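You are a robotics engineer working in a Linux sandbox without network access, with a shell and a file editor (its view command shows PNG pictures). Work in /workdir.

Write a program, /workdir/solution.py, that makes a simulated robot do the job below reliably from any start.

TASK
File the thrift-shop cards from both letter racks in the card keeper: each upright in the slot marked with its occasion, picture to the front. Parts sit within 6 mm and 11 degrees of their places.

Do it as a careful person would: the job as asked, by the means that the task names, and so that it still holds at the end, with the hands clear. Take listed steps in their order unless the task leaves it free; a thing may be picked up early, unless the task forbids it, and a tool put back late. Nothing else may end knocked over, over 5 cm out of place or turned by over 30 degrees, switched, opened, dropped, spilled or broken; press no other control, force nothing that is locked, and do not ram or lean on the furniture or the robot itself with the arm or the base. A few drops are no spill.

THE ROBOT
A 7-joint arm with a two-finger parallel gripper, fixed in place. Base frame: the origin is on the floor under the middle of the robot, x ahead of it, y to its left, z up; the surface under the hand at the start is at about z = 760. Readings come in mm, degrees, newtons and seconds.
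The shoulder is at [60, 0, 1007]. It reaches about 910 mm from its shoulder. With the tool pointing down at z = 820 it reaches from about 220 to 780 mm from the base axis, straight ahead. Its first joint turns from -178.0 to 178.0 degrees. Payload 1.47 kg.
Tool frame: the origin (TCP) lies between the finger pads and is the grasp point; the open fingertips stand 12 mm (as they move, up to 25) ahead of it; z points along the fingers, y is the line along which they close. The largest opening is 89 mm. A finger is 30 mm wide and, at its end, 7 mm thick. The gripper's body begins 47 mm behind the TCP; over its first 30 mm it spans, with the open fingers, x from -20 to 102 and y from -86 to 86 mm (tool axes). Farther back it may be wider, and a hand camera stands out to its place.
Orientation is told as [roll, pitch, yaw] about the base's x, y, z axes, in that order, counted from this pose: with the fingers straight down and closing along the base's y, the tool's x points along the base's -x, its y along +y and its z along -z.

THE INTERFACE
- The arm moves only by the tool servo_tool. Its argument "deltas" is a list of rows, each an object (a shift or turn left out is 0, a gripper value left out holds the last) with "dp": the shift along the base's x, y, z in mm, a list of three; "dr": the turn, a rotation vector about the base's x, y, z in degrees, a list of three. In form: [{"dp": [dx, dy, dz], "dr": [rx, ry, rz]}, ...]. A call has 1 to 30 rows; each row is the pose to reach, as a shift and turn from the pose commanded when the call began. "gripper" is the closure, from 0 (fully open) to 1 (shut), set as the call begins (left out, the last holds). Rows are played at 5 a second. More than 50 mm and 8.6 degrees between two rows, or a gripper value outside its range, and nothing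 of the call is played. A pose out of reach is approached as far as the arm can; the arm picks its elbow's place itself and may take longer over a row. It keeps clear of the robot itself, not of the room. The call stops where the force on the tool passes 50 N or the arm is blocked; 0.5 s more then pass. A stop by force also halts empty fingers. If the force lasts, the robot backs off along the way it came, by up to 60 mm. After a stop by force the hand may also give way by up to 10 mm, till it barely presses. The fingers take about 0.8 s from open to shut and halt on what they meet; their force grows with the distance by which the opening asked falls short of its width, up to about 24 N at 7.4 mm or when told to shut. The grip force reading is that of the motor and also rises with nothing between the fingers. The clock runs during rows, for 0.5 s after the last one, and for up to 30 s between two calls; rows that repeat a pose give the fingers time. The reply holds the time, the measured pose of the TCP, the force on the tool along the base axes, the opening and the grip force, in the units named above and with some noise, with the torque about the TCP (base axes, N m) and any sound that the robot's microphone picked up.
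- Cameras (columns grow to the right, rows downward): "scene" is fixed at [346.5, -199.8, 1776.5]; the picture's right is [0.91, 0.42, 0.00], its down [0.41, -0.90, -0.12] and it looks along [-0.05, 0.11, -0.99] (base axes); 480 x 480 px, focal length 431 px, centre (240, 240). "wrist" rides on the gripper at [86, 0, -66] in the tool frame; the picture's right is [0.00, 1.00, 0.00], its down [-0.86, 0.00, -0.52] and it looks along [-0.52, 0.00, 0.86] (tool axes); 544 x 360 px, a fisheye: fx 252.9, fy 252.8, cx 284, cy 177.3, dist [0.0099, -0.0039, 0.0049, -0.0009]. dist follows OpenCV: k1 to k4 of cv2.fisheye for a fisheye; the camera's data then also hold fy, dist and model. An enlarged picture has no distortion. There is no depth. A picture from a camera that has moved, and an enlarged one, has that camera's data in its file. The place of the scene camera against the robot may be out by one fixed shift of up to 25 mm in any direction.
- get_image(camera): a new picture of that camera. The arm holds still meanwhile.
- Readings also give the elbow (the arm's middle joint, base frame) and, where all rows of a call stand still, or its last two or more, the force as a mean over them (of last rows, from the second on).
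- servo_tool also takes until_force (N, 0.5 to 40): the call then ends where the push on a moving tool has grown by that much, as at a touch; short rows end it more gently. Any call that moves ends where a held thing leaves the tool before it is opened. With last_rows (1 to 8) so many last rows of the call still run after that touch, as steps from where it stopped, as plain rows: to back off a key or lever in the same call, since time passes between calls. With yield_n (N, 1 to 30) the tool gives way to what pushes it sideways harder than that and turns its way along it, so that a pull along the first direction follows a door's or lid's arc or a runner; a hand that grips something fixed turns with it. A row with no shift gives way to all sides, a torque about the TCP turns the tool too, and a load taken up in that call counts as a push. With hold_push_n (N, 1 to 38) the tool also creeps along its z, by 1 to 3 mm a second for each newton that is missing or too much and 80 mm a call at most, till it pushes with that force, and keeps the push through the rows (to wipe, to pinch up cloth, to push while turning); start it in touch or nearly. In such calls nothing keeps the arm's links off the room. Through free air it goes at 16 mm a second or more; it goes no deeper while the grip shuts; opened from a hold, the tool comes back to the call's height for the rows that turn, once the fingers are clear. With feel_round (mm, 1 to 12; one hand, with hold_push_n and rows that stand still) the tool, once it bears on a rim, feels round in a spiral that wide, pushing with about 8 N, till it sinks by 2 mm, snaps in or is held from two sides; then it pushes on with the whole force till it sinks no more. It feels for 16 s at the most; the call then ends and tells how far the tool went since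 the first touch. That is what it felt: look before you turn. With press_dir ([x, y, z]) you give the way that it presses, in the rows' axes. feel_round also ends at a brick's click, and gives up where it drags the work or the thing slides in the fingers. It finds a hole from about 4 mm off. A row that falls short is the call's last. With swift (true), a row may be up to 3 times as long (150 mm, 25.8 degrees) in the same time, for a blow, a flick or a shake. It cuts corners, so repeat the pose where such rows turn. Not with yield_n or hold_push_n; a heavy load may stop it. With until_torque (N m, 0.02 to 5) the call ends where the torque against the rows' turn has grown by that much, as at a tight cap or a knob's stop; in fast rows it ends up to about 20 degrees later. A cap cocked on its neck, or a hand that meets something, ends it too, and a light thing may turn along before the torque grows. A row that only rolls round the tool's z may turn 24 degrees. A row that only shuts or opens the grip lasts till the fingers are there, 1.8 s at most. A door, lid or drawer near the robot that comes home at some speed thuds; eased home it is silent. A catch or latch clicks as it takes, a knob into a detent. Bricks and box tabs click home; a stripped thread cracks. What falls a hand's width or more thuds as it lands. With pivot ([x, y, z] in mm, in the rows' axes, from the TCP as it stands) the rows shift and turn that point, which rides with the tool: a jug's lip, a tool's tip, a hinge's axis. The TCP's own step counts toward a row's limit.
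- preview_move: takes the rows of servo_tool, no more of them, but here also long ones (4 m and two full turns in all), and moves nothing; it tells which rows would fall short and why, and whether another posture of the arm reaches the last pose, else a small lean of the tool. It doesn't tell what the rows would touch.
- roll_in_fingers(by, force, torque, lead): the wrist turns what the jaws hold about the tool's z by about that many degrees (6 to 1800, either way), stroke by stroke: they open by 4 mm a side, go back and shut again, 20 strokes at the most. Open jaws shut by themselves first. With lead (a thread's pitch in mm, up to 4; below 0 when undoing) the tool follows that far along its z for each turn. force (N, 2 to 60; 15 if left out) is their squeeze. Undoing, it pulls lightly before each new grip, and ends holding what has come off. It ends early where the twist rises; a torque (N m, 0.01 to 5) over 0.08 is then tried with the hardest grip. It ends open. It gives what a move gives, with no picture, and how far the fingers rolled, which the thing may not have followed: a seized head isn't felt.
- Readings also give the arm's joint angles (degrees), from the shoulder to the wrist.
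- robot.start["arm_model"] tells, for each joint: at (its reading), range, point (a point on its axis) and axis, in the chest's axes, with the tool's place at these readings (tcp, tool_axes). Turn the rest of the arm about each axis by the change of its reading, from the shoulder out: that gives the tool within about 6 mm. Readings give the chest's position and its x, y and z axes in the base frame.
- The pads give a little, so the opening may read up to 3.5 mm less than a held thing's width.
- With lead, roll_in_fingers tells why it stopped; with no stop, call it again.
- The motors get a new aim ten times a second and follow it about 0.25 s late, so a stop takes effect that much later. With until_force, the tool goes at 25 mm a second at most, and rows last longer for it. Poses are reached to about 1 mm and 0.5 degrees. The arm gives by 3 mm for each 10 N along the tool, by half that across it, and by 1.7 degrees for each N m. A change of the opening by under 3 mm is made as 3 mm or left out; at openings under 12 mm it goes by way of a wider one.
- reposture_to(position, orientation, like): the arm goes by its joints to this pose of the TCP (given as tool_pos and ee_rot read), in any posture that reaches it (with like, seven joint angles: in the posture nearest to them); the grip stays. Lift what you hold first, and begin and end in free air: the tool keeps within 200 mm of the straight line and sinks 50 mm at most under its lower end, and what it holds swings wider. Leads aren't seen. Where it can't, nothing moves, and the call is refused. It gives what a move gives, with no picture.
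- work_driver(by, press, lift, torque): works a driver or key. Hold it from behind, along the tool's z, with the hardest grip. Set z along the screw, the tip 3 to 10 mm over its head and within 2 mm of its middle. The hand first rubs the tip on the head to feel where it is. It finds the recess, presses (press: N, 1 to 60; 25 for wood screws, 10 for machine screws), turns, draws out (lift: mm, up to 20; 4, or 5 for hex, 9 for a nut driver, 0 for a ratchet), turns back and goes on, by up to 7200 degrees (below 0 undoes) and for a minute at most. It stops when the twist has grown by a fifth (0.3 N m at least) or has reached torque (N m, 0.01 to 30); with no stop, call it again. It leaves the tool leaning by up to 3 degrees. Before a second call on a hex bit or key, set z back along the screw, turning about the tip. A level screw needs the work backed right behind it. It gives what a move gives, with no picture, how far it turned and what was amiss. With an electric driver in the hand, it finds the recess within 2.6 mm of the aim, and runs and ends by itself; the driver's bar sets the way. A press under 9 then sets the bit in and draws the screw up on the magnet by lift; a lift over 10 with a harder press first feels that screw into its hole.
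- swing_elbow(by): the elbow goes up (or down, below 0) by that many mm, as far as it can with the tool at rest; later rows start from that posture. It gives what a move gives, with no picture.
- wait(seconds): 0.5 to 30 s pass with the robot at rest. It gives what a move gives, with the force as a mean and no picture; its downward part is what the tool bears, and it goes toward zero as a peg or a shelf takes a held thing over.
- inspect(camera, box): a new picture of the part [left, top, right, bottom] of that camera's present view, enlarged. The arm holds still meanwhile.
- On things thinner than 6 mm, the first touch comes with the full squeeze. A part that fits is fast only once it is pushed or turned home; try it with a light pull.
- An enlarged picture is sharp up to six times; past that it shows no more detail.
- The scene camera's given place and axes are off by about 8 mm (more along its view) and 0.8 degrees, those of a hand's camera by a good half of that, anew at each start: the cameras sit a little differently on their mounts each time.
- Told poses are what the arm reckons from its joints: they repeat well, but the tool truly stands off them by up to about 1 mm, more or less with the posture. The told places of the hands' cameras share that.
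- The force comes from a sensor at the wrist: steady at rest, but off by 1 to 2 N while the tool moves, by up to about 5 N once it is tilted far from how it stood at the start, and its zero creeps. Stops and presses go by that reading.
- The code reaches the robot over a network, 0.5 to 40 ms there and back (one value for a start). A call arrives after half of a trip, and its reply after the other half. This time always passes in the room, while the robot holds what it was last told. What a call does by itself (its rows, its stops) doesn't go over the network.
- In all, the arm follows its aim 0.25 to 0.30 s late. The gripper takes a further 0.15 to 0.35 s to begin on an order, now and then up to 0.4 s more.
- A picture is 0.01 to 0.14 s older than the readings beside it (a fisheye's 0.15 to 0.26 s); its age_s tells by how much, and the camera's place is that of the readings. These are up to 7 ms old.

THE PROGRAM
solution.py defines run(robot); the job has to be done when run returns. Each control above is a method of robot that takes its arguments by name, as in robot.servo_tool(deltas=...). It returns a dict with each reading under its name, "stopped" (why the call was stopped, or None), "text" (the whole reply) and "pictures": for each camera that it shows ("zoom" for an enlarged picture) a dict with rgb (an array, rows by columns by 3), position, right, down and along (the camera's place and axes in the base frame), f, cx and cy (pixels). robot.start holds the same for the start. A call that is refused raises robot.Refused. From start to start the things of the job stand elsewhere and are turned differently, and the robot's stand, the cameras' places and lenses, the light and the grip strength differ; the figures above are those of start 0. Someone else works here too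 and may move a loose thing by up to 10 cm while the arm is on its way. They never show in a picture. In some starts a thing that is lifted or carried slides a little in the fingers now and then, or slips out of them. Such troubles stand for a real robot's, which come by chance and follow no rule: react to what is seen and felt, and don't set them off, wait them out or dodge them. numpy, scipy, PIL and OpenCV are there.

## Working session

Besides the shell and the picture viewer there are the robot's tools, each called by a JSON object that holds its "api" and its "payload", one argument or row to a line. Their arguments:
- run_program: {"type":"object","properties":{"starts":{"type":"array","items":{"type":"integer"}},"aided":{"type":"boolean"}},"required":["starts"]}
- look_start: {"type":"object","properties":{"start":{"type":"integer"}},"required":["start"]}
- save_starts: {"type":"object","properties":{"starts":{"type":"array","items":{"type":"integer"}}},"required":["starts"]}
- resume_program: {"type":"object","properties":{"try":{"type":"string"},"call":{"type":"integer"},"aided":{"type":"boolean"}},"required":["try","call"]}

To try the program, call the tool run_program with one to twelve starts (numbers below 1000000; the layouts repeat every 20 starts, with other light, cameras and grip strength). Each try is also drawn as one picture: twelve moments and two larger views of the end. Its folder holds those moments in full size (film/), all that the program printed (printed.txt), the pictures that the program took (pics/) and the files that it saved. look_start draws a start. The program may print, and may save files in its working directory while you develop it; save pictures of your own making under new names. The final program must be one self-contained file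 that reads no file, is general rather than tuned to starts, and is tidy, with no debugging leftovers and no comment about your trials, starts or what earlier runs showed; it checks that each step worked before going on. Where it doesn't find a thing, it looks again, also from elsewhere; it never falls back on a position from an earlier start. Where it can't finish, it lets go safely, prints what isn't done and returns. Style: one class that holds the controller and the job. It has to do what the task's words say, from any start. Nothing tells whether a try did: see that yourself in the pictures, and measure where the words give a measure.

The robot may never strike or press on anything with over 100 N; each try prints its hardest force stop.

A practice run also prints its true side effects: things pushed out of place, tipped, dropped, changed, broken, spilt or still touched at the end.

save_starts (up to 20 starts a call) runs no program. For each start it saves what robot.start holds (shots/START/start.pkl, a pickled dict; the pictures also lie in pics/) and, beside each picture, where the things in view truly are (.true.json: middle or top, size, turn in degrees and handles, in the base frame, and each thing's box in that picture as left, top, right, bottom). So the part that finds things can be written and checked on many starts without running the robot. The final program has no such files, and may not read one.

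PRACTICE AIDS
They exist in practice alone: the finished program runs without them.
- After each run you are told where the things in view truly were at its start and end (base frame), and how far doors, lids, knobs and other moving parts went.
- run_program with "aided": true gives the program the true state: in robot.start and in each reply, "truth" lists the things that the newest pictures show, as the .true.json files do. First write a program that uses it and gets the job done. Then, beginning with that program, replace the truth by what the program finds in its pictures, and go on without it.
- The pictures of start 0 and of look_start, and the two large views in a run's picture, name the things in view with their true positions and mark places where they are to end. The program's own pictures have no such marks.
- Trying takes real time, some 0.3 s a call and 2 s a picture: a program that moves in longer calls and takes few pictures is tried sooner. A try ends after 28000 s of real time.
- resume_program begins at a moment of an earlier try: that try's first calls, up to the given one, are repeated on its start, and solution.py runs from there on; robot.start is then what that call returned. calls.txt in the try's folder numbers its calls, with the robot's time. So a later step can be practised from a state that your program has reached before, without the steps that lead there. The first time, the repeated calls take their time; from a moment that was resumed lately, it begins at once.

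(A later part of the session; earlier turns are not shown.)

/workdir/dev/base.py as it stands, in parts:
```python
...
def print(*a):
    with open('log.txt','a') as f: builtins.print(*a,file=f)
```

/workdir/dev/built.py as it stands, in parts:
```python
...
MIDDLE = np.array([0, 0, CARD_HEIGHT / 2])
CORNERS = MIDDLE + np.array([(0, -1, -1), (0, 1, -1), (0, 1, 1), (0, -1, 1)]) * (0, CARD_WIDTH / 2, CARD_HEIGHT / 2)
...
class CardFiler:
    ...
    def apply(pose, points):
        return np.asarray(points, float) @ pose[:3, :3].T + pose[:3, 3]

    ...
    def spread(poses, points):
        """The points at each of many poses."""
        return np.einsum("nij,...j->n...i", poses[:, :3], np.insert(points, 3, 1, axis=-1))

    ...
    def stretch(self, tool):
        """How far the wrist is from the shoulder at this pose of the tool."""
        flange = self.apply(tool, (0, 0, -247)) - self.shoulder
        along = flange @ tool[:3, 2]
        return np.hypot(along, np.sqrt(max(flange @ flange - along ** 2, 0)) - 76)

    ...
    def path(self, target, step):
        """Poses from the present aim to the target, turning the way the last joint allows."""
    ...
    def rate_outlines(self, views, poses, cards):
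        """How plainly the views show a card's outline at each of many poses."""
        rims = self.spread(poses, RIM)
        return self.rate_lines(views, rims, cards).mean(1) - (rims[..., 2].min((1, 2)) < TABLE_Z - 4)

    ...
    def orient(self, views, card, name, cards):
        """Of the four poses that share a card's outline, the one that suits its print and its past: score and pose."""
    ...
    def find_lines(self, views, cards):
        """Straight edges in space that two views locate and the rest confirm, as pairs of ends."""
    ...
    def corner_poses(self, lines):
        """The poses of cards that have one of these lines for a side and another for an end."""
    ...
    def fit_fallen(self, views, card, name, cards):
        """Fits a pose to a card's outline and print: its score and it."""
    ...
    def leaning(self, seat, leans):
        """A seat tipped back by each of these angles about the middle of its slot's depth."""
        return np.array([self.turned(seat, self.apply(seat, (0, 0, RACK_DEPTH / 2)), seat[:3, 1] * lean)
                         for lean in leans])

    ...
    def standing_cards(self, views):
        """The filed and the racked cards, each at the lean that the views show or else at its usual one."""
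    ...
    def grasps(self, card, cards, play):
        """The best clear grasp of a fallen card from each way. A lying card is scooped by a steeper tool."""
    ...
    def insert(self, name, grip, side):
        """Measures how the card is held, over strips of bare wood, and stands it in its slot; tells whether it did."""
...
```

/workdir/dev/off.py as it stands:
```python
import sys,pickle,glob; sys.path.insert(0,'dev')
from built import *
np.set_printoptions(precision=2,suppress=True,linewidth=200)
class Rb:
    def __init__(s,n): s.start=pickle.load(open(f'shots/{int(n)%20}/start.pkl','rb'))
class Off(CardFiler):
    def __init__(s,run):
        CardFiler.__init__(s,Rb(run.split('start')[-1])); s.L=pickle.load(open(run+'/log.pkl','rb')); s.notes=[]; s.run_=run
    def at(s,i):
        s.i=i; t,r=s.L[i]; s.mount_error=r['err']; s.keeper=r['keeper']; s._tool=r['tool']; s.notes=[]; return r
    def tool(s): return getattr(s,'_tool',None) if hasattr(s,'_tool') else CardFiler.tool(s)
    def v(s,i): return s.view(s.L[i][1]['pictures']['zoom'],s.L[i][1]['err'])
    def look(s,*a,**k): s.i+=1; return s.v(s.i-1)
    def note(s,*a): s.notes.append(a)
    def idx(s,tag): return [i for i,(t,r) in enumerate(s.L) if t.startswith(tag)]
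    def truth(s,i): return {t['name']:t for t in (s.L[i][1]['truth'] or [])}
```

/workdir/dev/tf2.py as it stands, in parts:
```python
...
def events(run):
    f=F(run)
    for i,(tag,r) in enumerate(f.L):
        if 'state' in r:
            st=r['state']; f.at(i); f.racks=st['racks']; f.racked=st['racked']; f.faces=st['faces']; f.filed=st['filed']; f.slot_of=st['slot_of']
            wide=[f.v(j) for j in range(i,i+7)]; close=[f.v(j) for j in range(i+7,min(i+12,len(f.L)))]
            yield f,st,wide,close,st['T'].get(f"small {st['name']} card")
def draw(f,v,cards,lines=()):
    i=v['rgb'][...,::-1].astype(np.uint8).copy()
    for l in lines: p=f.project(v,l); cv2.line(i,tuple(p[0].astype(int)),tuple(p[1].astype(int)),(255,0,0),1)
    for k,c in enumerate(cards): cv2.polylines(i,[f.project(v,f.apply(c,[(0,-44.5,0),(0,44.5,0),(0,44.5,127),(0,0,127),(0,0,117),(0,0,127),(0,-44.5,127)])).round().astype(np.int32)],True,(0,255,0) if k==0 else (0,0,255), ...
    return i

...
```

```bash
cd /workdir; for r in runs/032_*; do echo $r; grep -E "^DROP|FALLEN|RETRIEVE|GIVEUP|shove|plan|^done|Error|PICK" $r/log.txt | sed -E "s/np.float64\(([-0-9]+\.[0-9])[0-9]*\)/\1/g" | cut -c1-140; done
```

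```text
runs/032_start200
  FALLEN halloween true [-40.21 -42.2   48.5 ] 17 err [0.52 0.05 0.53] 16.5
    plan {'merit': 11.9, 'angle': 15, 'depth': 33, 'room': 9.9, 'scoop': 0} 0 [ 435.19 -193.3   768.2    -0.09]
RETRIEVE halloween True 199.3
DROP 1 thank-you leg 0 1 4 time 377.8
  FALLEN thank-you true [-56.96 282.36  42.5 ] 3 err [ 0.11 -0.63  1.76] 2.9
    plan {'merit': 11.9, 'angle': 0, 'depth': 33, 'room': 10.0, 'scoop': 0} 0 [465.81 -87.88 768.2   -0.04]
RETRIEVE thank-you True 489.4
  FALLEN new home true [ 49.83 -43.76  48.5 ] 17 err [ 0.09 -0.3   0.49] 16.9
    plan {'merit': 11.9, 'angle': 15, 'depth': 33, 'room': 9.9, 'scoop': 0} 0 [ 525.17 -192.74  768.2    -0.03]
RETRIEVE new home True 782.2
DROP 5 valentine leg 3 0 1 time 1035.6
  FALLEN valentine true [-43.7  -62.81  60.5 ] 17 err [ 0.6   0.09 -0.09] 17.4
    plan {'merit': 10.4, 'angle': 0, 'depth': 11, 'room': 8.3, 'scoop': 0} 0 [ 465.71 -192.71  768.2    -0.05]
RETRIEVE valentine True 1145.2
DROP 6 wedding leg 2 0 1 time 1275.0
  FALLEN wedding true [33.54 39.09 38.5 ] 51 err [-1.83  0.52 -1.14] 49.1
    plan {'merit': 9.2, 'angle': -45, 'depth': 33, 'room': 4.7, 'scoop': 15} 25 [525.47 -87.6  768.2   -0.06]
  FALLEN wedding true [48.54 61.9  51.5 ] 26 err [ 0.52  0.14 -0.23] 25.5
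    plan {'merit': 11.9, 'angle': -15, 'depth': 24, 'room': 10.0, 'scoop': 0} 0 [525.45 -87.39 768.2   -0.08]
RETRIEVE wedding True 1498.2
DROP 7 good luck leg 3 2 3 time 1599.5
  FALLEN good luck true [  -6.25 -111.59   39.5 ] 90 err [0.68 0.26 0.76] 89.7
    plan {'merit': 11.5, 'angle': -75, 'depth': 24, 'room': 10.0, 'scoop': 0} 25 [495.47 -87.93 768.2   -0.07]
  FALLEN good luck true [37.22 81.5  56.5 ] 23 err [-0.07  0.08  1.15] 22.5
    plan {'merit': 10.3, 'angle': -15, 'depth': 16, 'room': 6.0, 'scoop': 0} 0 [ 488.12 -194.15  768.2    -2.  ]
RETRIEVE good luck True 2002.3
DROP 8 birthday leg 1 0 8 time 2085.8
  FALLEN birthday true [ -21.7 -210.3   69.5] 13 err [ 0.1  -0.71 -0.26] 12.8
    plan {'merit': 11.8, 'angle': 0, 'depth': 24, 'room': 10.0, 'scoop': 0} 0 [430.83 -86.55 768.2   -1.99]
RETRIEVE birthday True 2200.1
DROP 9 easter leg 1 0 8 time 2271.6
  FALLEN easter true [   2.08 -201.2    74.5 ] 18 err [-0.71 -0.68 -1.28] 17.3
    plan {'merit': 11.8, 'angle': 0, 'depth': 33, 'room': 10.0, 'scoop': 0} 25 [492.04 -88.93 768.2   -2.06]
  FALLEN easter true [17.02 61.81 51.5 ] 25 err [ 0.69 -1.28  0.9 ] 24.4
    plan {'merit': 11.9, 'angle': -30, 'depth': 33, 'room': 9.9, 'scoop': 0} 25 [491.65 -89.24 768.2   -2.03]
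  FALLEN easter true [16.93 62.25 51.5 ] 25 err [0.2  0.01 0.84] 24.8
    plan {'merit': 11.9, 'angle': -15, 'depth': 24, 'room': 10.0, 'scoop': 0} 25 [491.72 -89.67 768.2   -2.05]
  FALLEN easter true [18.14 60.94 51.5 ] 24 err [-0.48 -1.2   0.5 ] 24.2
    plan {'merit': 11.9, 'angle': -30, 'depth': 33, 'room': 10.0, 'scoop': 0} 25 [491.56 -89.33 768.2   -2.03]
  FALLEN easter true [16.8  61.72 51.5 ] 25 err [-0.11  0.01  0.75] 24.9
    plan {'merit': 11.9, 'angle': -30, 'depth': 33, 'room': 7.7, 'scoop': 0} 25 [491.89 -89.16 768.2   -1.98]
  FALLEN easter true [16.83 61.94 51.5 ] 24 err [ 2.7  -1.03  0.65] 23.8
    plan {'merit': 11.9, 'angle': -30, 'depth': 33, 'room': 10.0, 'scoop': 0} 25 [491.84 -89.37 768.2   -2.  ]
  FALLEN easter true [16.88 61.87 51.5 ] 25 err [ 0.23 -1.82  0.76] 23.7
    plan {'merit': 11.9, 'angle': -30, 'depth': 33, 'room': 10.0, 'scoop': 0} 25 [491.78 -89.29 768.2   -2.06]
  FALLEN easter true [16.61 62.02 51.5 ] 25 err [0.13 0.1  1.24] 25.1
    plan {'merit': 11.9, 'angle': -30, 'depth': 33, 'room': 7.2, 'scoop': 0} 25 [492.04 -89.45 768.2   -2.07]
  FALLEN easter true [16.89 61.08 51.5 ] 24 err [-0.11 -0.57  0.66] 23.3
    plan {'merit': 11.9, 'angle': -15, 'depth': 24, 'room': 5.2, 'scoop': 0} 25 [491.81 -89.5  768.2   -2.06]
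  FALLEN easter true [17.   59.73 51.5 ] 23 err [-0.25  0.72  0.2 ] 23.0
    plan {'merit': 11.9, 'angle': 30, 'depth': 33, 'room': 7.7, 'scoop': 0} 25 [491.74 -89.15 768.2   -2.06]
  FALLEN easter true [16.91 61.07 51.5 ] 24 err [-0.34  0.17  0.42] 24.4
    plan {'merit': 11.9, 'angle': 30, 'depth': 33, 'room': 7.9, 'scoop': 0} 25 [491.79 -89.5  768.2   -2.05]
  FALLEN easter true [16.57 62.   51.5 ] 24 err [-0.52  0.46  1.17] 24.6
    plan {'merit': 11.9, 'angle': 30, 'depth': 33, 'room': 5.9, 'scoop': 0} 25 [492.1  -89.43 768.2   -2.05]
RETRIEVE easter False 3458.7
GIVEUP easter
done 9 3460.5
runs/032_start202
DROP 0 wedding leg 1 1 9 time 68.9
  FALLEN wedding true [-114.26 -276.05   45.47] 15 err [-0.24  0.33 -0.68] 15.0
    plan {'merit': 11.9, 'angle': -15, 'depth': 33, 'room': 9.1, 'scoop': 0} 0 [433.32 520.59 768.23  45.16]
  FALLEN wedding true [ 76.86 -52.18  50.47] 19 err [ 0.92 -0.13 -1.23] 18.0
    plan {'merit': 11.9, 'angle': 15, 'depth': 24, 'room': 10.0, 'scoop': 0} 0 [433.26 521.13 768.23  45.21]
RETRIEVE wedding True 395.5
DROP 3 easter leg 0 2 3 time 661.5
  FALLEN easter true [ -38.21 -255.     54.47] 5 err None None
  FALLEN easter true [ -38.21 -255.     54.47] 5 err None None
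  FALLEN easter true [ -38.21 -255.     54.47] 5 err None None
RETRIEVE easter False 860.7
DROP 4 halloween leg 2 0 1 time 1063.9
  FALLEN halloween true [-66.74 -36.51   0.47] 90 err [ 0.03 -0.99 -0.67] 90.0
    plan {'merit': 8.1, 'angle': -15, 'depth': 24, 'room': 7.3, 'scoop': 45} 25 [529.23 468.29 768.23  45.19]
  FALLEN halloween true [ 77.52 -45.54  51.47] 23 err [-0.55 -1.74 -0.6 ] 23.3
    plan {'merit': 11.9, 'angle': -15, 'depth': 33, 'room': 8.8, 'scoop': 0} 0 [444.5  383.26 768.23  45.13]
  FALLEN halloween true [-13.54  65.31  52.47] 29 err [-1.16  1.1  -0.59] 28.3
    plan {'merit': 11.9, 'angle': 30, 'depth': 33, 'room': 10.0, 'scoop': 0} 0 [444.39 383.65 768.23  45.18]
RETRIEVE halloween True 1572.5
DROP 6 new home leg 3 0 2 time 1728.8
  FALLEN new home true [ 18.25 -35.08  62.47] 12 err [-0.25 -0.14  0.43] 11.6
    plan {'merit': 11.3, 'angle': 0, 'depth': 16, 'room': 7.4, 'scoop': 0} 25 [528.37 467.96 768.23  45.16]
  FALLEN new home true [ 76.68 -60.33  51.47] 24 err None None
  FALLEN new home true [ 76.68 -60.33  51.47] 24 err None None
  FALLEN new home true [ 76.68 -60.33  51.47] 24 err [  58.09 -116.65  106.09] 89.5
RETRIEVE new home False 1993.7
GIVEUP new home
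done 6 2004.6
runs/032_start205
DROP 0 halloween leg 0 0 4 time 68.1
  FALLEN halloween true [-148.58  257.41  -17.38] 103 err [ 0.85 -0.    0.76] 103.3
    plan {'merit': 3.5, 'angle': -90, 'depth': 11, 'room': 5.9, 'scoop': 45} 45 [354.33 -92.73 768.08   0.14]
  FALLEN halloween true [-69.77 -79.97  39.62] 70 err [-0.31  0.53 -1.47] 69.9
    plan {'merit': 11.7, 'angle': -45, 'depth': 33, 'room': 6.4, 'scoop': 0} 0 [384.69 -92.46 768.08   0.15]
RETRIEVE halloween True 308.5
  PICK failed 478.8
DROP 3 christmas leg 2 0 1 time 697.5
  FALLEN christmas true [ 32.45 -42.34  56.62] 27 err [-0.27  1.11  0.18] 26.9
    plan {'merit': 8.5, 'angle': 0, 'depth': 8, 'room': 4.5, 'scoop': 0} 0 [354.3   12.56 768.08   0.15]
RETRIEVE christmas True 888.1
DROP 6 wedding leg 3 0 2 time 1136.4
  FALLEN wedding true [59.79 45.94 55.62] 30 err [-0.32  0.57 -0.07] 30.0
    plan {'merit': 5.2, 'angle': -45, 'depth': 24, 'room': 1.7, 'scoop': 0} 0 [474.19  12.52 768.08   0.15]
  FALLEN wedding true [ 60.69 108.13  54.62] 30 err [-0.02  0.23 -2.12] 29.6
    plan {'merit': 11.4, 'angle': 0, 'depth': 33, 'room': 10.0, 'scoop': 0} 0 [479.1   10.73 768.08  -1.24]
RETRIEVE wedding True 1528.7
done 11 1954.7
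runs/032_start207
DROP 2 birthday leg 3 0 2 time 172.3
  FALLEN birthday true [-105.54   54.86   -6.48] 114 err [ 0.59 -0.55  0.06] 113.4
    shove [-24.79 -24.71  -0.  ] [False]
  FALLEN birthday true [-119.19   53.94  -10.48] 110 err [ 0.98 -0.02  0.27] 109.7
    shove [-24.8  -24.69  -0.  ] [False]
  FALLEN birthday true [-134.59   53.69  -13.48] 107 err [0.47 0.14 0.68] 106.5
    shove [-24.77 -24.73  -0.  ] [False]
  FALLEN birthday true [-168.84   53.97  -32.48] 90 err [ 0.5  -0.21 -0.03] 90.0
RETRIEVE birthday False 471.6
GIVEUP birthday
done 2 484.0
runs/032_start209
DROP 1 good luck leg 4 0 4 time 129.5
DROP 2 birthday leg 1 0 8 time 174.8
  FALLEN birthday true [  15.64 -163.26   10.57] 90 err [ 0.6  -0.86  0.25] 91.0
    plan {'merit': 8.9, 'angle': 60, 'depth': 33, 'room': 10.0, 'scoop': 30} 25 [464.69   6.85 768.13  -0.17]
  FALLEN birthday true [-12.81 -64.26  52.57] 29 err [-0.21 -0.59 -0.24] 28.9
    plan {'merit': 11.9, 'angle': 30, 'depth': 33, 'room': 7.2, 'scoop': 0} 0 [435.23 111.87 768.13  -0.2 ]
RETRIEVE birthday True 400.8
DROP 3 easter leg 2 0 1 time 549.8
  FALLEN easter true [31.99 48.1  56.57] 27 err [-0.24 -0.5  -1.79] 27.0
    plan {'merit': 6.2, 'angle': 0, 'depth': 8, 'room': 2.0, 'scoop': 0} 0 [404.7    6.74 768.13  -0.18]
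  FALLEN easter true [-73.06  53.88  50.57] 20 err [ 0.02 -0.12 -0.5 ] 20.0
    plan {'merit': 11.9, 'angle': -15, 'depth': 24, 'room': 10.0, 'scoop': 0} 0 [404.74   7.63 768.13  -0.17]
RETRIEVE easter True 854.8
DROP 5 halloween leg 4 2 4 time 1059.8
DROP 10 valentine leg 3 0 1 time 1298.3
  FALLEN valentine true [-41.85 -59.67  59.57] 18 err [ 0.32 -0.47  1.27] 18.5
    plan {'merit': 9.5, 'angle': 0, 'depth': 8, 'room': 6.6, 'scoop': 0} 0 [464.87   7.1  768.13  -0.16]
RETRIEVE valentine True 1410.8
done 11 1525.4
runs/032_start211
DROP 0 halloween leg 2 0 1 time 77.5
  FALLEN halloween true [ 72.43 -35.67   0.56] 90 err [ 0.06  0.09 -1.29] 90.0
    plan {'merit': 7.9, 'angle': 75, 'depth': 24, 'room': 7.8, 'scoop': 45} 25 [312.67 329.07 768.14  45.35]
  FALLEN halloween true [-71.9   42.33  52.56] 28 err [-0.62 -0.09 -0.76] 28.0
    plan {'merit': 11.9, 'angle': 30, 'depth': 33, 'room': 10.0, 'scoop': 0} 0 [408.35 276.47 768.14  45.33]
RETRIEVE halloween True 296.7
DROP 1 thank-you leg 1 6 9 time 477.3
  FALLEN thank-you true [-6.63 62.82 48.56] 18 err [-1.34 -0.58  0.35] 18.3
    plan {'merit': 11.9, 'angle': 15, 'depth': 33, 'room': 9.8, 'scoop': 0} 0 [354.46 371.8  768.14  45.37]
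RETRIEVE thank-you True 587.9
DROP 2 new home leg 4 2 4 time 761.9
DROP 3 christmas leg 1 1 8 time 809.4
  FALLEN christmas true [-17.65  82.66  42.56] 90 err [-2.04 -0.51 -0.04] 88.2
    plan {'merit': 11.8, 'angle': -90, 'depth': 24, 'room': 10.0, 'scoop': 0} 45 [312.16 329.01 768.14  45.35]
  FALLEN christmas true [-68.13  22.09  41.56] 67 err [-0.37 -0.96 -0.65] 67.9
    plan {'merit': 11.6, 'angle': -45, 'depth': 33, 'room': 6.4, 'scoop': 0} 0 [312.57 329.53 768.14  45.25]
RETRIEVE christmas True 1089.1
DROP 5 valentine leg 2 0 1 time 1278.6
  FALLEN valentine true [-28.31 -35.47  55.56] 30 err [-0.22 -0.46  1.2 ] 30.5
    plan {'merit': 8.4, 'angle': 15, 'depth': 33, 'room': 3.2, 'scoop': 0} 25 [450.61 319.72 768.14  45.18]
  FALLEN valentine true [ 18.1  -43.39  51.56] 25 err [-0.23  0.73  0.54] 25.2
    plan {'merit': 11.9, 'angle': -30, 'depth': 33, 'room': 7.7, 'scoop': 0} 0 [429.14 298.1  768.14  45.19]
RETRIEVE valentine True 1483.8
DROP 6 wedding leg 1 4 9 time 1615.1
  FALLEN wedding true [ -47.09 -117.44   59.56] 19 err [-0.77  1.67 -0.48] 18.9
    plan {'merit': 11.8, 'angle': 0, 'depth': 33, 'room': 10.0, 'scoop': 0} 0 [397.4  415.12 768.14  45.17]
RETRIEVE wedding True 1731.0
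DROP 8 birthday leg 3 0 2 time 1883.4
DROP 10 get-well leg 1 7 8 time 1981.2
  FALLEN get-well true [ 16.25 -10.75  61.56] 15 err [-0.99  0.47 -0.28] 15.3
    plan {'merit': 11.2, 'angle': 0, 'depth': 16, 'room': 8.0, 'scoop': 0} 0 [376.23 393.68 768.14  45.2 ]
RETRIEVE get-well True 2094.4
done 11 2210.6
runs/032_start213
DROP 0 wedding leg 2 0 1 time 71.3
  FALLEN wedding true [-19.51 183.51   7.6 ] 87 err [ 1.04 -0.73 -0.  ] 86.4
    plan {'merit': 7.8, 'angle': 150, 'depth': 33, 'room': 5.2, 'scoop': 45} 108 [312.52 330.17 768.1   45.05]
  FALLEN wedding true [-73.57  67.51  36.6 ] 107 err [-0.13 -0.82 -0.19] 106.7
    plan {'merit': 11.5, 'angle': 75, 'depth': 24, 'room': 10.0, 'scoop': 0} 25 [450.5  319.85 768.1   45.03]
  FALLEN wedding true [ 18.29 -44.21  51.6 ] 24 err [0.47 0.27 0.21] 24.1
    plan {'merit': 11.9, 'angle': 30, 'depth': 33, 'room': 9.9, 'scoop': 0} 0 [397.44 415.24 768.1   45.04]
RETRIEVE wedding True 399.8
DROP 1 good luck leg 1 4 8 time 572.6
  FALLEN good luck true [ 34.65 -84.17  -0.4 ] 90 err [-0.9   0.31 -0.3 ] 90.0
    shove [14.62 13.65 -0.  ] [ True]
  FALLEN good luck true [ 50.45 -84.3   -0.4 ] 90 err [-0.9  -0.24 -0.8 ] 90.0
    plan {'merit': 5.8, 'angle': 90, 'depth': 33, 'room': 4.3, 'scoop': 45} 45 [354.97 372.4  768.1   45.02]
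  FALLEN good luck true [-8.15 84.65 41.6 ] 67 err [-0.75  0.37 -0.28] 66.7
    plan {'merit': 11.6, 'angle': 45, 'depth': 33, 'room': 5.2, 'scoop': 0} 0 [450.45 319.53 768.1   45.07]
RETRIEVE good luck True 867.5
DROP 3 easter leg 1 5 8 time 1078.1
  FALLEN easter true [16.06 11.33 61.6 ] 17 err [-0.52 -0.36 -0.26] 17.3
    plan {'merit': 11.0, 'angle': 0, 'depth': 16, 'room': 4.8, 'scoop': 0} 0 [386.79 255.47 768.1   45.02]
RETRIEVE easter True 1186.0
DROP 5 halloween leg 2 0 1 time 1388.2
  FALLEN halloween true [ 16.98 -41.18  61.6 ] 13 err [-0.99  0.26  0.27] 13.1
    plan {'merit': 11.3, 'angle': 0, 'depth': 16, 'room': 6.0, 'scoop': 0} 0 [408.19 277.16 768.1   45.01]
RETRIEVE halloween True 1495.2
DROP 7 new home leg 4 3 4 time 1653.6
DROP 10 valentine leg 0 2 3 time 1783.6
  FALLEN valentine true [  2.85 303.06  66.6 ] 9 err [-0.1   0.09 -1.65] 9.1
    plan {'merit': 11.9, 'angle': 0, 'depth': 33, 'room': 10.0, 'scoop': 0} 0 [429.09 298.23 768.1   45.06]
RETRIEVE valentine True 1893.6
done 11 1995.0
runs/032_start216
DROP 0 wedding leg 3 1 2 time 74.0
  FALLEN wedding true [111.46  52.44  -8.5 ] 112 err [ 0.47  0.55 -0.63] 112.8
    shove [24.6 24.9 -0. ] [False]
  FALLEN wedding true [122.17  53.95 -11.5 ] 109 err [-0.86 -0.16  0.4 ] 110.4
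    shove [24.49 25.   -0.  ] [False]
  FALLEN wedding true [143.06  54.03 -14.5 ] 106 err [ 1.6  -0.49  0.11] 106.4
RETRIEVE wedding False 278.8
GIVEUP wedding
done 0 288.2
```

```bash
cd /workdir; cat dev/tp.py; cat > dev/t53.py <<'P'
import sys; sys.path.insert(0,'dev')
from tf2 import *
run=sys.argv[1]; K=int(sys.argv[2])
for k,(f,st,wide,close,t) in enumerate(events(run)):
    if k!=K: continue
    card,cards=st['result']; name=st['name']; inv=np.linalg.inv(f.keeper)
    print(f.apply(inv@card,CORNERS))
    for play in (10,6):
      G=sorted(f.grasps(card,cards,play),key=lambda g:-g['merit'])
      for g in G[:10]: print(play,round(g['merit'],1),g['angle'],g['scoop'],g['depth'],round(g['room'],1),(inv@g['astride'])[:3,2],(inv@g['astride'])[:3,3],round(f.stretch(g['astride'])))
    cv2.imwrite('pics/m.png',np.hstack([cv2.resize(draw(f,v,[card]),(480,360)) for v in close[:3]]))
    break
P
python3 dev/t53.py runs/032_start216 0; python3 dev/t53.py runs/032_start207 0
```

```text
import sys; sys.path.insert(0,'dev')
from tf2 import *
run=sys.argv[1]; K=[int(x) for x in sys.argv[2:]]
for k,(f,st,wide,close,t) in enumerate(events(run)):
    if k not in K: continue
    card,cards=st['result']; name=st['name']
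    print(k,f.apply(np.linalg.inv(f.keeper),card[:3,3]),(np.linalg.inv(f.keeper)@card)[:3,:3].T.ravel())
    pts=f.obstacles(f.keeper,cards)
    for g in sorted(f.grasps(card,cards,6),key=lambda g:abs(g['angle']))[:10]:
        h=f.slot(name)@g['grip']
        print('  ',g['angle'],g['scoop'],round(g['merit'],1),g['depth'],g['grip'][1:3,3],'down',round(g['astride'][2,2],2),'slot z',round(h[2,2],2),'stretch',round(f.stretch(h)),'clear',round(f.clearance(h,17,pts),1),'head',round(f.heading(g['astride'])),round(f.heading(h)))
    p=f.plan(name,card,cards) or f.plan(name,card,cards,-3,6); print(p and (p[0]['angle'],p[1][0]))
    ims=[cv2.resize(draw(f,v,[card]),(500,420)) for v in (wide[0],wide[2],wide[5])]
    cv2.imwrite(f'pics/m{run[-2:]}.png',np.hstack(ims))
[[ 51.8    8.63  15.28]
 [ 52.48  97.62  16.47]
 [169.6   97.38 -32.64]
 [168.92   8.39 -33.83]]
10 2.7 -180 45 11 3.4 [ 0.38  0.01 -0.93] [51.   82.95 29.88] 490
10 2.6 -180 45 8 4.3 [ 0.38  0.01 -0.93] [49.05 82.94 31.85] 488
10 1.7 -180 30 8 2.7 [ 0.61  0.01 -0.8 ] [44.86 83.   29.46] 440
10 1.7 -180 30 8 2.7 [ 0.61  0.01 -0.8 ] [44.86 83.   29.46] 440
10 1.6 -165 45 11 3.3 [ 0.36 -0.17 -0.92] [48.19 82.88 31.06] 503
10 1.4 -180 15 8 2.1 [ 0.79  0.   -0.61] [41.43 83.07 26.06] 414
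10 1.3 -165 45 11 3.2 [ 0.36 -0.17 -0.92] [47.59 72.69 31.14] 499
10 1.2 -180 15 8 2.1 [ 0.79  0.   -0.61] [41.43 83.07 26.06] 414
10 1.0 165 45 11 2.9 [ 0.36  0.19 -0.91] [48.27 54.17 30.55] 480
10 0.9 -165 15 11 1.5 [ 0.76 -0.25 -0.6 ] [41.33 84.15 25.69] 429
6 3.5 -180 45 8 5.6 [ 0.38  0.01 -0.93] [48.9  62.94 31.59] 484
6 3.4 -180 30 8 4.5 [ 0.61  0.01 -0.8 ] [44.86 83.   29.46] 440
6 3.4 -180 15 8 3.9 [ 0.79  0.   -0.61] [41.28 63.07 25.79] 410
6 3.3 -180 45 8 5.2 [ 0.38  0.01 -0.93] [48.6  22.94 31.05] 477
6 3.3 -180 30 8 4.3 [ 0.61  0.01 -0.8 ] [44.71 63.   29.19] 435
6 3.2 -180 15 8 3.9 [ 0.79  0.   -0.61] [41.28 63.07 25.79] 410
6 1.8 -165 15 11 2.8 [ 0.76 -0.25 -0.6 ] [40.73 73.95 25.78] 425
6 1.6 -165 45 11 3.3 [ 0.36 -0.17 -0.92] [48.19 82.88 31.06] 503
6 1.6 -165 45 11 3.3 [ 0.36 -0.17 -0.92] [48.19 82.88 31.06] 503
6 1.6 -165 15 11 2.8 [ 0.76 -0.25 -0.6 ] [40.73 73.95 25.78] 425
[[ -47.57    9.85   19.36]
 [ -47.55   98.85   19.18]
 [-164.1    98.77  -31.28]
 [-164.11    9.77  -31.1 ]]
10 1.7 90 45 11 3.3 [ 0.28  0.71 -0.65] [-119.79    3.31    1.2 ] 249
10 1.5 90 45 11 3.3 [ 0.28  0.71 -0.65] [-119.79    3.31    1.2 ] 249
10 0.7 -165 45 16 1.7 [-0.35 -0.18 -0.92] [-48.07  93.13  30.14] 494
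10 -0.3 75 45 11 2.7 [ 0.45  0.68 -0.58] [-123.84    0.55   -0.54] 214
10 -0.3 75 45 11 2.7 [ 0.45  0.68 -0.58] [-123.84    0.55   -0.54] 214
10 -0.5 105 45 11 2.0 [ 0.11  0.68 -0.72] [-125.69   -0.27   -1.35] 279
10 -0.6 105 45 11 2.0 [ 0.11  0.68 -0.72] [-125.69   -0.27   -1.35] 279
6 2.3 90 45 11 3.9 [ 0.28  0.71 -0.65] [-119.79    3.31    1.2 ] 249
6 2.0 90 45 11 3.9 [ 0.28  0.71 -0.65] [-119.79    3.31    1.2 ] 249
6 1.7 75 45 11 4.7 [ 0.45  0.68 -0.58] [-123.84    0.55   -0.54] 214
6 1.2 -150 45 16 2.8 [-0.28 -0.36 -0.89] [-46.72  94.12  30.72] 497
6 0.6 75 45 11 3.7 [ 0.45  0.68 -0.58] [-123.84    0.55   -0.54] 214
6 0.3 -165 45 16 1.7 [-0.35 -0.18 -0.92] [-48.07  93.13  30.14] 494
6 -0.7 105 45 11 2.0 [ 0.11  0.68 -0.72] [-125.69   -0.27   -1.35] 279
6 -0.8 105 45 11 2.0 [ 0.11  0.68 -0.72] [-125.69   -0.27   -1.35] 279
6 -1.1 60 45 16 1.8 [ 0.61  0.61 -0.51] [-117.29    0.41    0.36] 192
6 -1.3 60 45 16 1.8 [ 0.61  0.61 -0.51] [-117.29    0.41    0.36] 192
```

View /workdir/pics/m.png

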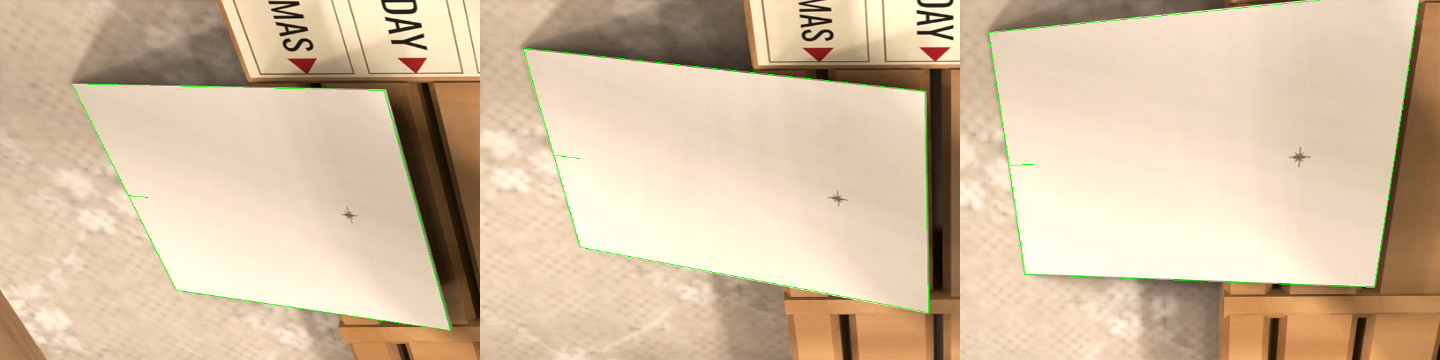

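```bash
cd /workdir && sed -n '/^DROP 6 new home/,$p' runs/032_start202/log.txt | cut -c1-150 | head -70; cat > dev/t54.py <<'P'
import sys; sys.path.insert(0,'dev')
from tf2 import *
run=sys.argv[1]; K=int(sys.argv[2])
for k,(f,st,wide,close,t) in enumerate(events(run)):
    if k!=K: continue
    print(st['name'],t)
    ims=[cv2.resize(draw(f,v,[]),(480,400)) for v in wide+close[:1]]
    cv2.imwrite('pics/m.png',np.vstack([np.hstack(ims[:4]),np.hstack(ims[4:8])]))
    break
P
python3 dev/t54.py runs/032_start202 9
```

```text
DROP 6 new home leg 3 0 2 time 1728.8
    fit [-6.7  4.4  0.6  6. ] [0.65 0.5  0.04 0.  ]
card None
  FILED new home False [-27.32  16.44] 12 [792.0, 918.0] bias None
find_fallen new home 1739.5 [ 505.86  445.14 1105.2 ]
    fallen [476.21 439.73 855.02] [0.41] [0.72]
    fallen [378.47 556.51 785.34] [0.21] [0.41]
    fallen [499.45 352.14 787.62] [0.23] [0.34]
    fallen [526.26 408.4  791.07] [0.24] [0.13]
    fallen [486.42 446.09 794.98] [0.34] [0.02]
    fallen [475.99 439.79 855.47] [0.29] [0.73]
  FALLEN new home true [ 18.25 -35.08  62.47] 12 err [-0.25 -0.14  0.43] 11.6
    plan {'merit': np.float64(11.339292354429658), 'angle': 0, 'depth': 16, 'room': np.float64(7.40619758062121), 'scoop': 0} 25 [528.37 467.96 768.23
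    depth [0.59]
find_fallen new home 1831.7 [521.26 480.7  962.37]
    fallen [481.3  362.96 791.29] [0.25] [0.14]
    fallen [470.94 350.67 789.46] [0.21] [0.19]
    fallen [467.86 399.78 791.11] [0.27] [0.13]
    fallen [486.92 447.82 791.83] [0.33] [0.07]
    fallen [455.53 410.53 794.11] [0.22] [0.14]
    fallen [471.17 354.11 790.06] [0.18] [0.1]
    fallen [485.94 448.95 791.23] [0.17] [0.03]
    fallen [467.47 400.71 790.95] [0.15] [0.07]
  FALLEN new home true [ 76.68 -60.33  51.47] 24 err None None
find_fallen new home 1892.8 [475.99 439.79 855.47]
    fallen [391.41 480.42 859.15] [0.25] [0.16]
    fallen [472.22 350.73 788.01] [0.21] [0.18]
    fallen [441.32 402.22 791.19] [0.3] [0.1]
    fallen [487.26 447.69 790.43] [0.28] [0.05]
    fallen [480.2  363.25 792.15] [0.26] [0.12]
    fallen [394.3  482.99 860.44] [0.06] [0.17]
    fallen [440.29 402.4  793.19] [0.16] [0.05]
    fallen [471.22 352.08 789.47] [0.16] [0.11]
  FALLEN new home true [ 76.68 -60.33  51.47] 24 err None None
find_fallen new home 1951.9 [438.26 451.8  792.53]
    fallen [377.17 470.49 789.55] [0.24] [0.31]
    fallen [339.24 483.21 789.94] [0.22] [0.22]
    fallen [480.68 363.35 791.67] [0.26] [0.14]
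    fallen [389.33 482.61 796.27] [0.23] [0.17]
    fallen [471.42 351.57 787.06] [0.21] [0.22]
    fallen [377.58 471.09 788.44] [0.17] [0.49]
  FALLEN new home true [ 76.68 -60.33  51.47] 24 err [  58.09 -116.65  106.09] 89.5
RETRIEVE new home False 1993.7
GIVEUP new home
done 6 2004.6
new home {'name': 'small new home card', 'centre': [536.0, 464.0, 844.0], 'size': [89.0, 1.0, 127.0], 'yaw': 135.0, 'tilt': 24, 'foot_top_z': [768.0, 920.0]}
```

View /workdir/pics/m.png

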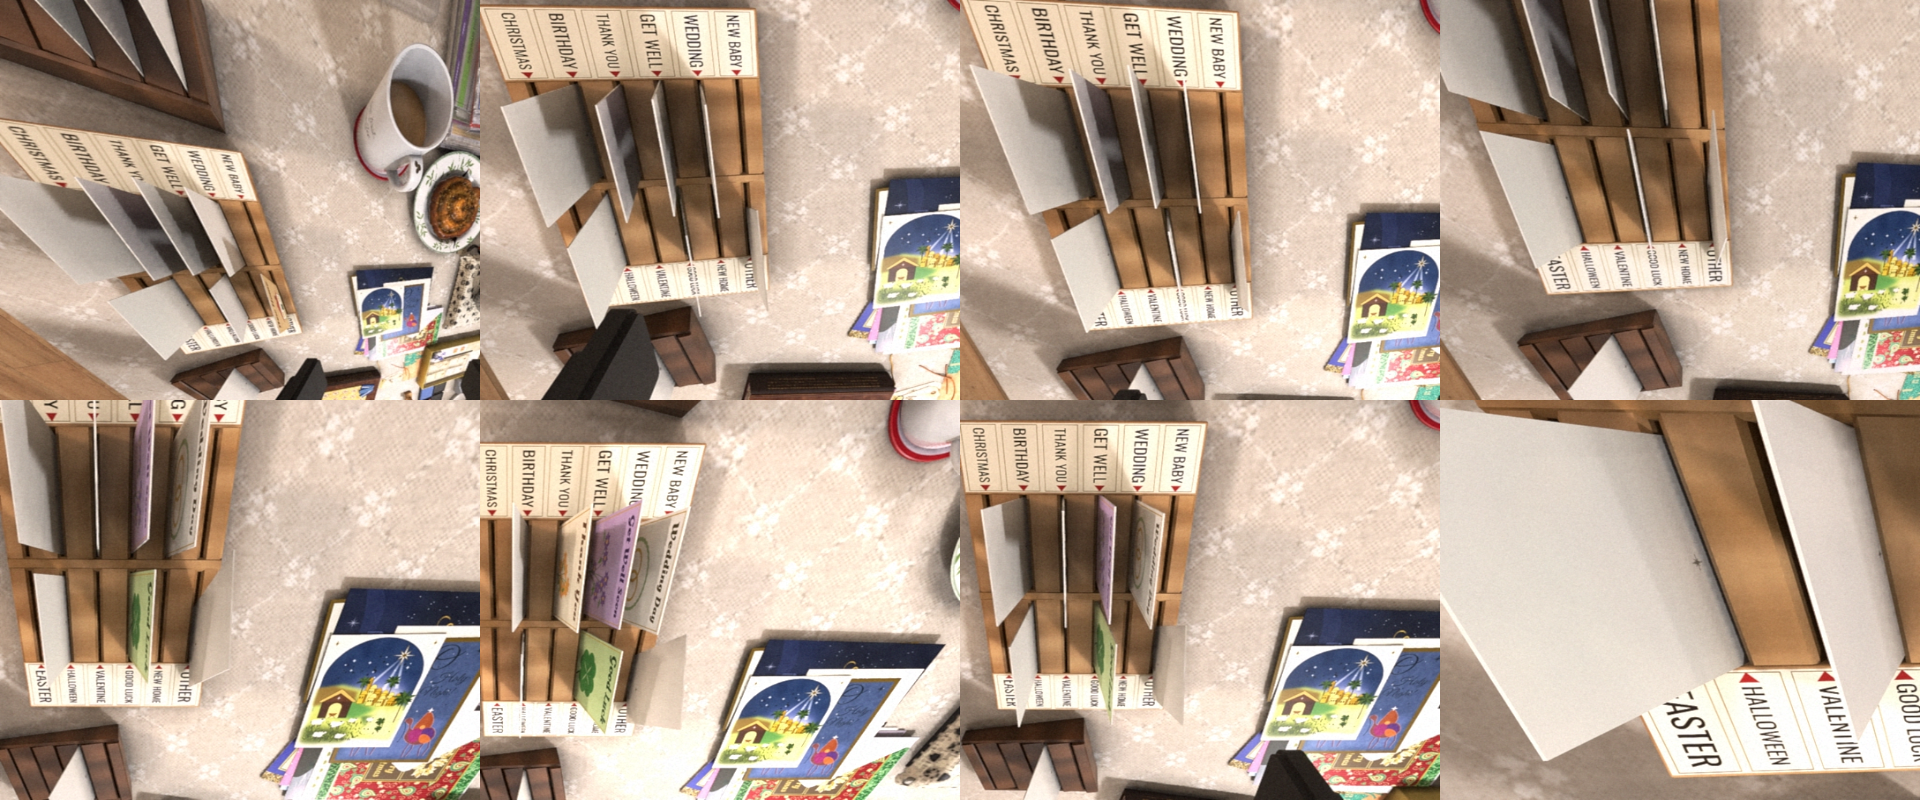

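```bash
cd /workdir && sed -n '/^DROP 3 easter/,/^DROP 4/p' runs/032_start202/log.txt | cut -c1-150 | grep -v TIPBACK | head -70; python3 dev/t54.py runs/032_start202 2
```

```text
DROP 3 easter leg 0 2 3 time 661.5
    fit [-10.1   4.4  -0.5   3.4] [0.18 0.06 0.46 0.37]
    title halloween [  0.35   0.28 -10.  ]
card None
  FILED easter False [  37.52 -204.18] 5 [784.0, 911.0] bias None
find_fallen easter 672.9 [ 596.17  247.64 1105.23]
    fallen [580.34 205.9  784.4 ] [0.19] [0.6]
    fallen [577.36 206.53 792.81] [0.21] [0.28]
    fallen [539.91 393.95 787.2 ] [0.2] [0.42]
    fallen [497.85 351.64 787.  ] [0.22] [0.29]
    fallen [561.47 214.62 789.85] [0.19] [0.18]
    fallen [579.32 208.53 785.07] [0.11] [0.41]
    fallen [539.03 394.88 788.42] [0.15] [0.24]
    fallen [497.37 350.98 788.85] [0.19] [0.16]
  FALLEN easter true [ -38.21 -255.     54.47] 5 err None None
find_fallen easter 735.1 [438.96 452.2  792.53]
    fallen [338.23 510.18 788.58] [0.23] [0.16]
    fallen [380.13 474.64 804.13] [0.22] [0.19]
    fallen [380.27 552.69 788.09] [0.23] [0.27]
    fallen [392.54 463.62 852.08] [0.24] [0.08]
    fallen [382.44 475.97 788.56] [0.25] [0.12]
    fallen [382.14 552.16 788.12] [0.24] [0.28]
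    fallen [382.1  476.06 799.86] [0.16] [0.08]
    fallen [339.13 509.29 788.87] [0.22] [0.16]
  FALLEN easter true [ -38.21 -255.     54.47] 5 err None None
find_fallen easter 796.8 [596.14 247.6  783.95]
    fallen [538.04 392.26 788.54] [0.18] [0.31]
    fallen [577.92 206.44 792.71] [0.22] [0.34]
    fallen [561.27 215.74 794.05] [0.27] [-0.05]
    fallen [498.01 351.55 786.82] [0.22] [0.28]
    fallen [819.74 224.9  797.41] [0.16] [0.22]
    fallen [577.61 207.78 791.65] [0.08] [0.28]
    fallen [496.78 351.44 788.95] [0.18] [0.16]
    fallen [538.92 394.14 788.56] [0.15] [0.17]
  FALLEN easter true [ -38.21 -255.     54.47] 5 err None None
RETRIEVE easter False 860.7
    rack [0.02 0.02 0.02 0.02 0.42 0.01] [553.44 183.06 892.23  55.2 ]
    fit [ 0.3 -0.4 -0.1  5.8] [0.67 0.34 0.76 0.58]
    title get-well [0.89 0.34 1.75]
card get-well  err [ 0.46 -0.06  0.1 ] 0.1
    grip 0 0 0
    keeper [438.91 451.86 792.53  45.22]
    pinch [0.81]
    foot [51.28] [84] [0.27]
    hold [-0.08  0.55  0.19]
    holderr [-0.26 -0.45 -0.42] 0 0.7
    depth [-0.04]
    fit [ 4.2 -1.2  0.2  1.8] [0.76 0.34 0.81 0.44]
    title get-well [0.9  0.38 2.  ]
card get-well  err [-0.17 -0.42  0.75] 0.4
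    lean [4.19]
  FILED get-well True [ 1.97 -0.17] 2 [768.0, 895.0] bias None
    rack [0.57 0.4  0.67 0.71 0.58 0.31] [208.73 597.54 892.23  33.2 ]
    fit [-1.2 -0.4  1.2  6.4] [0.01 0.84 0.81 0.88]
    title halloween [ 0.88  0.46 -0.25]
card halloween  err [ 0.64 -1.24  0.19] 0.4
    grip 0 0 0
DROP 4 halloween leg 2 0 1 time 1063.9
easter {'name': 'small easter card', 'centre': [593.0, 245.0, 847.0], 'size': [89.0, 1.0, 127.0], 'yaw': -35.0, 'tilt': 5, 'foot_top_z': [784.0, 911.0]}
```

View /workdir/pics/m.png

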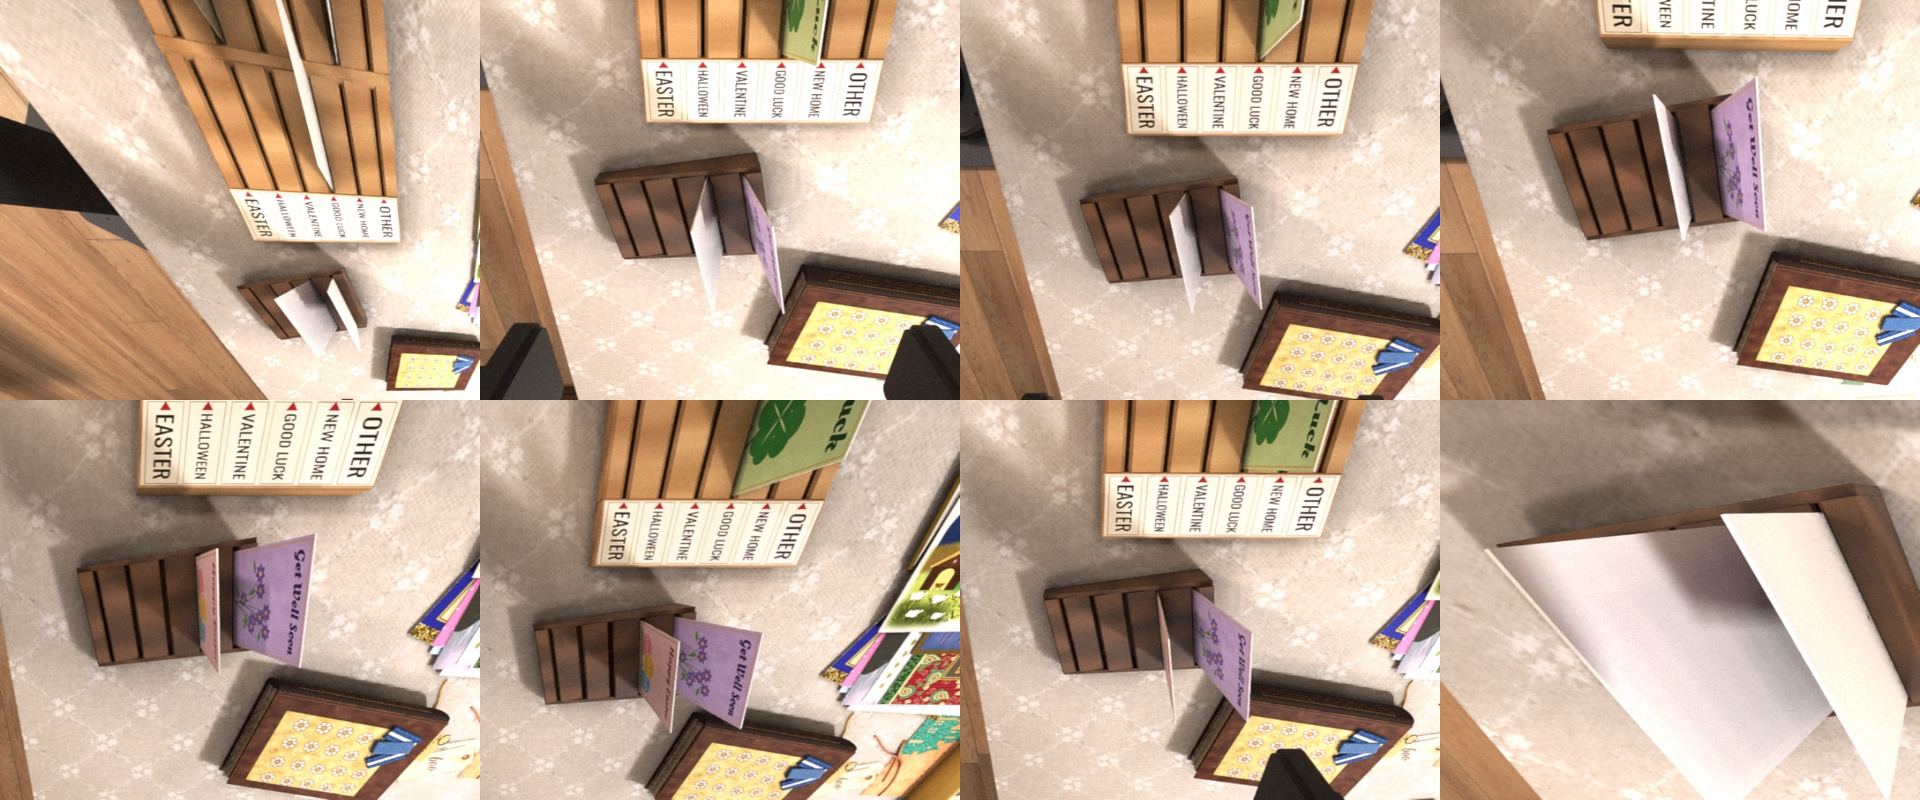

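```bash
cd /workdir && cat > dev/t55.py <<'P'
import sys; sys.path.insert(0,'dev')
from tf2 import *
run=sys.argv[1]; K=int(sys.argv[2])
for k,(f,st,wide,close,t) in enumerate(events(run)):
    if k!=K: continue
    name=st['name']; cards=f.standing_cards(wide)
    P=np.concatenate([f.leaning(s,np.arange(-9,7.1,1)) for r in f.racks.values() for s in r])
    o=f.rate_outlines(wide,P,cards); 
    for i in np.argsort(-o)[:6]: print(o[i],f.apply(P[i],MIDDLE)-t['centre'],f.orient(wide,P[i],name,cards)[0])
    d=np.linalg.norm(f.spread(P,MIDDLE)-t['centre'],axis=1); i=np.argmin(d); f.notes=[]
    print(d[i],o[i],f.fit_fallen(wide,P[i],name,cards)[0],f.notes)
    lines=f.find_lines(wide,cards); C=f.corner_poses(lines); print(len(lines),len(C),np.sort(np.linalg.norm(f.spread(C,MIDDLE)-t['centre'],axis=1))[:5])
    cv2.imwrite('pics/m.png',np.hstack([cv2.resize(draw(f,v,[P[i]]+cards,lines),(600,500)) for v in (wide[0],wide[2],wide[5])]))
    break
P
python3 dev/t55.py runs/032_start202 2
```

```text
0.2682252496652682 [ 0.7  -0.51 -0.47] 0.03782808342889157
0.23339041823075193 [ 0.18 -1.26 -0.56] -0.0769170675880441
0.1250882858034141 [ 1.22  0.24 -0.4 ] -0.08451594980836916
0.1016307539780189 [-0.34 -2.   -0.66] -0.07258568933566249
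0.060391969916423316 [24.08 33.14  5.34] 0.0
0.0373813966287557 [32.87 45.77 11.08] -0.009298776454993326
0.985005817335011 0.2682252496652682 0.34763710118758273 [('fallen', array([593.01, 244.12, 849.74]), np.float64(0.2990139088868726), np.float64(0.048623192300710126))]
1252 11835 [0.25 0.32 0.32 0.33 0.4 ]
```

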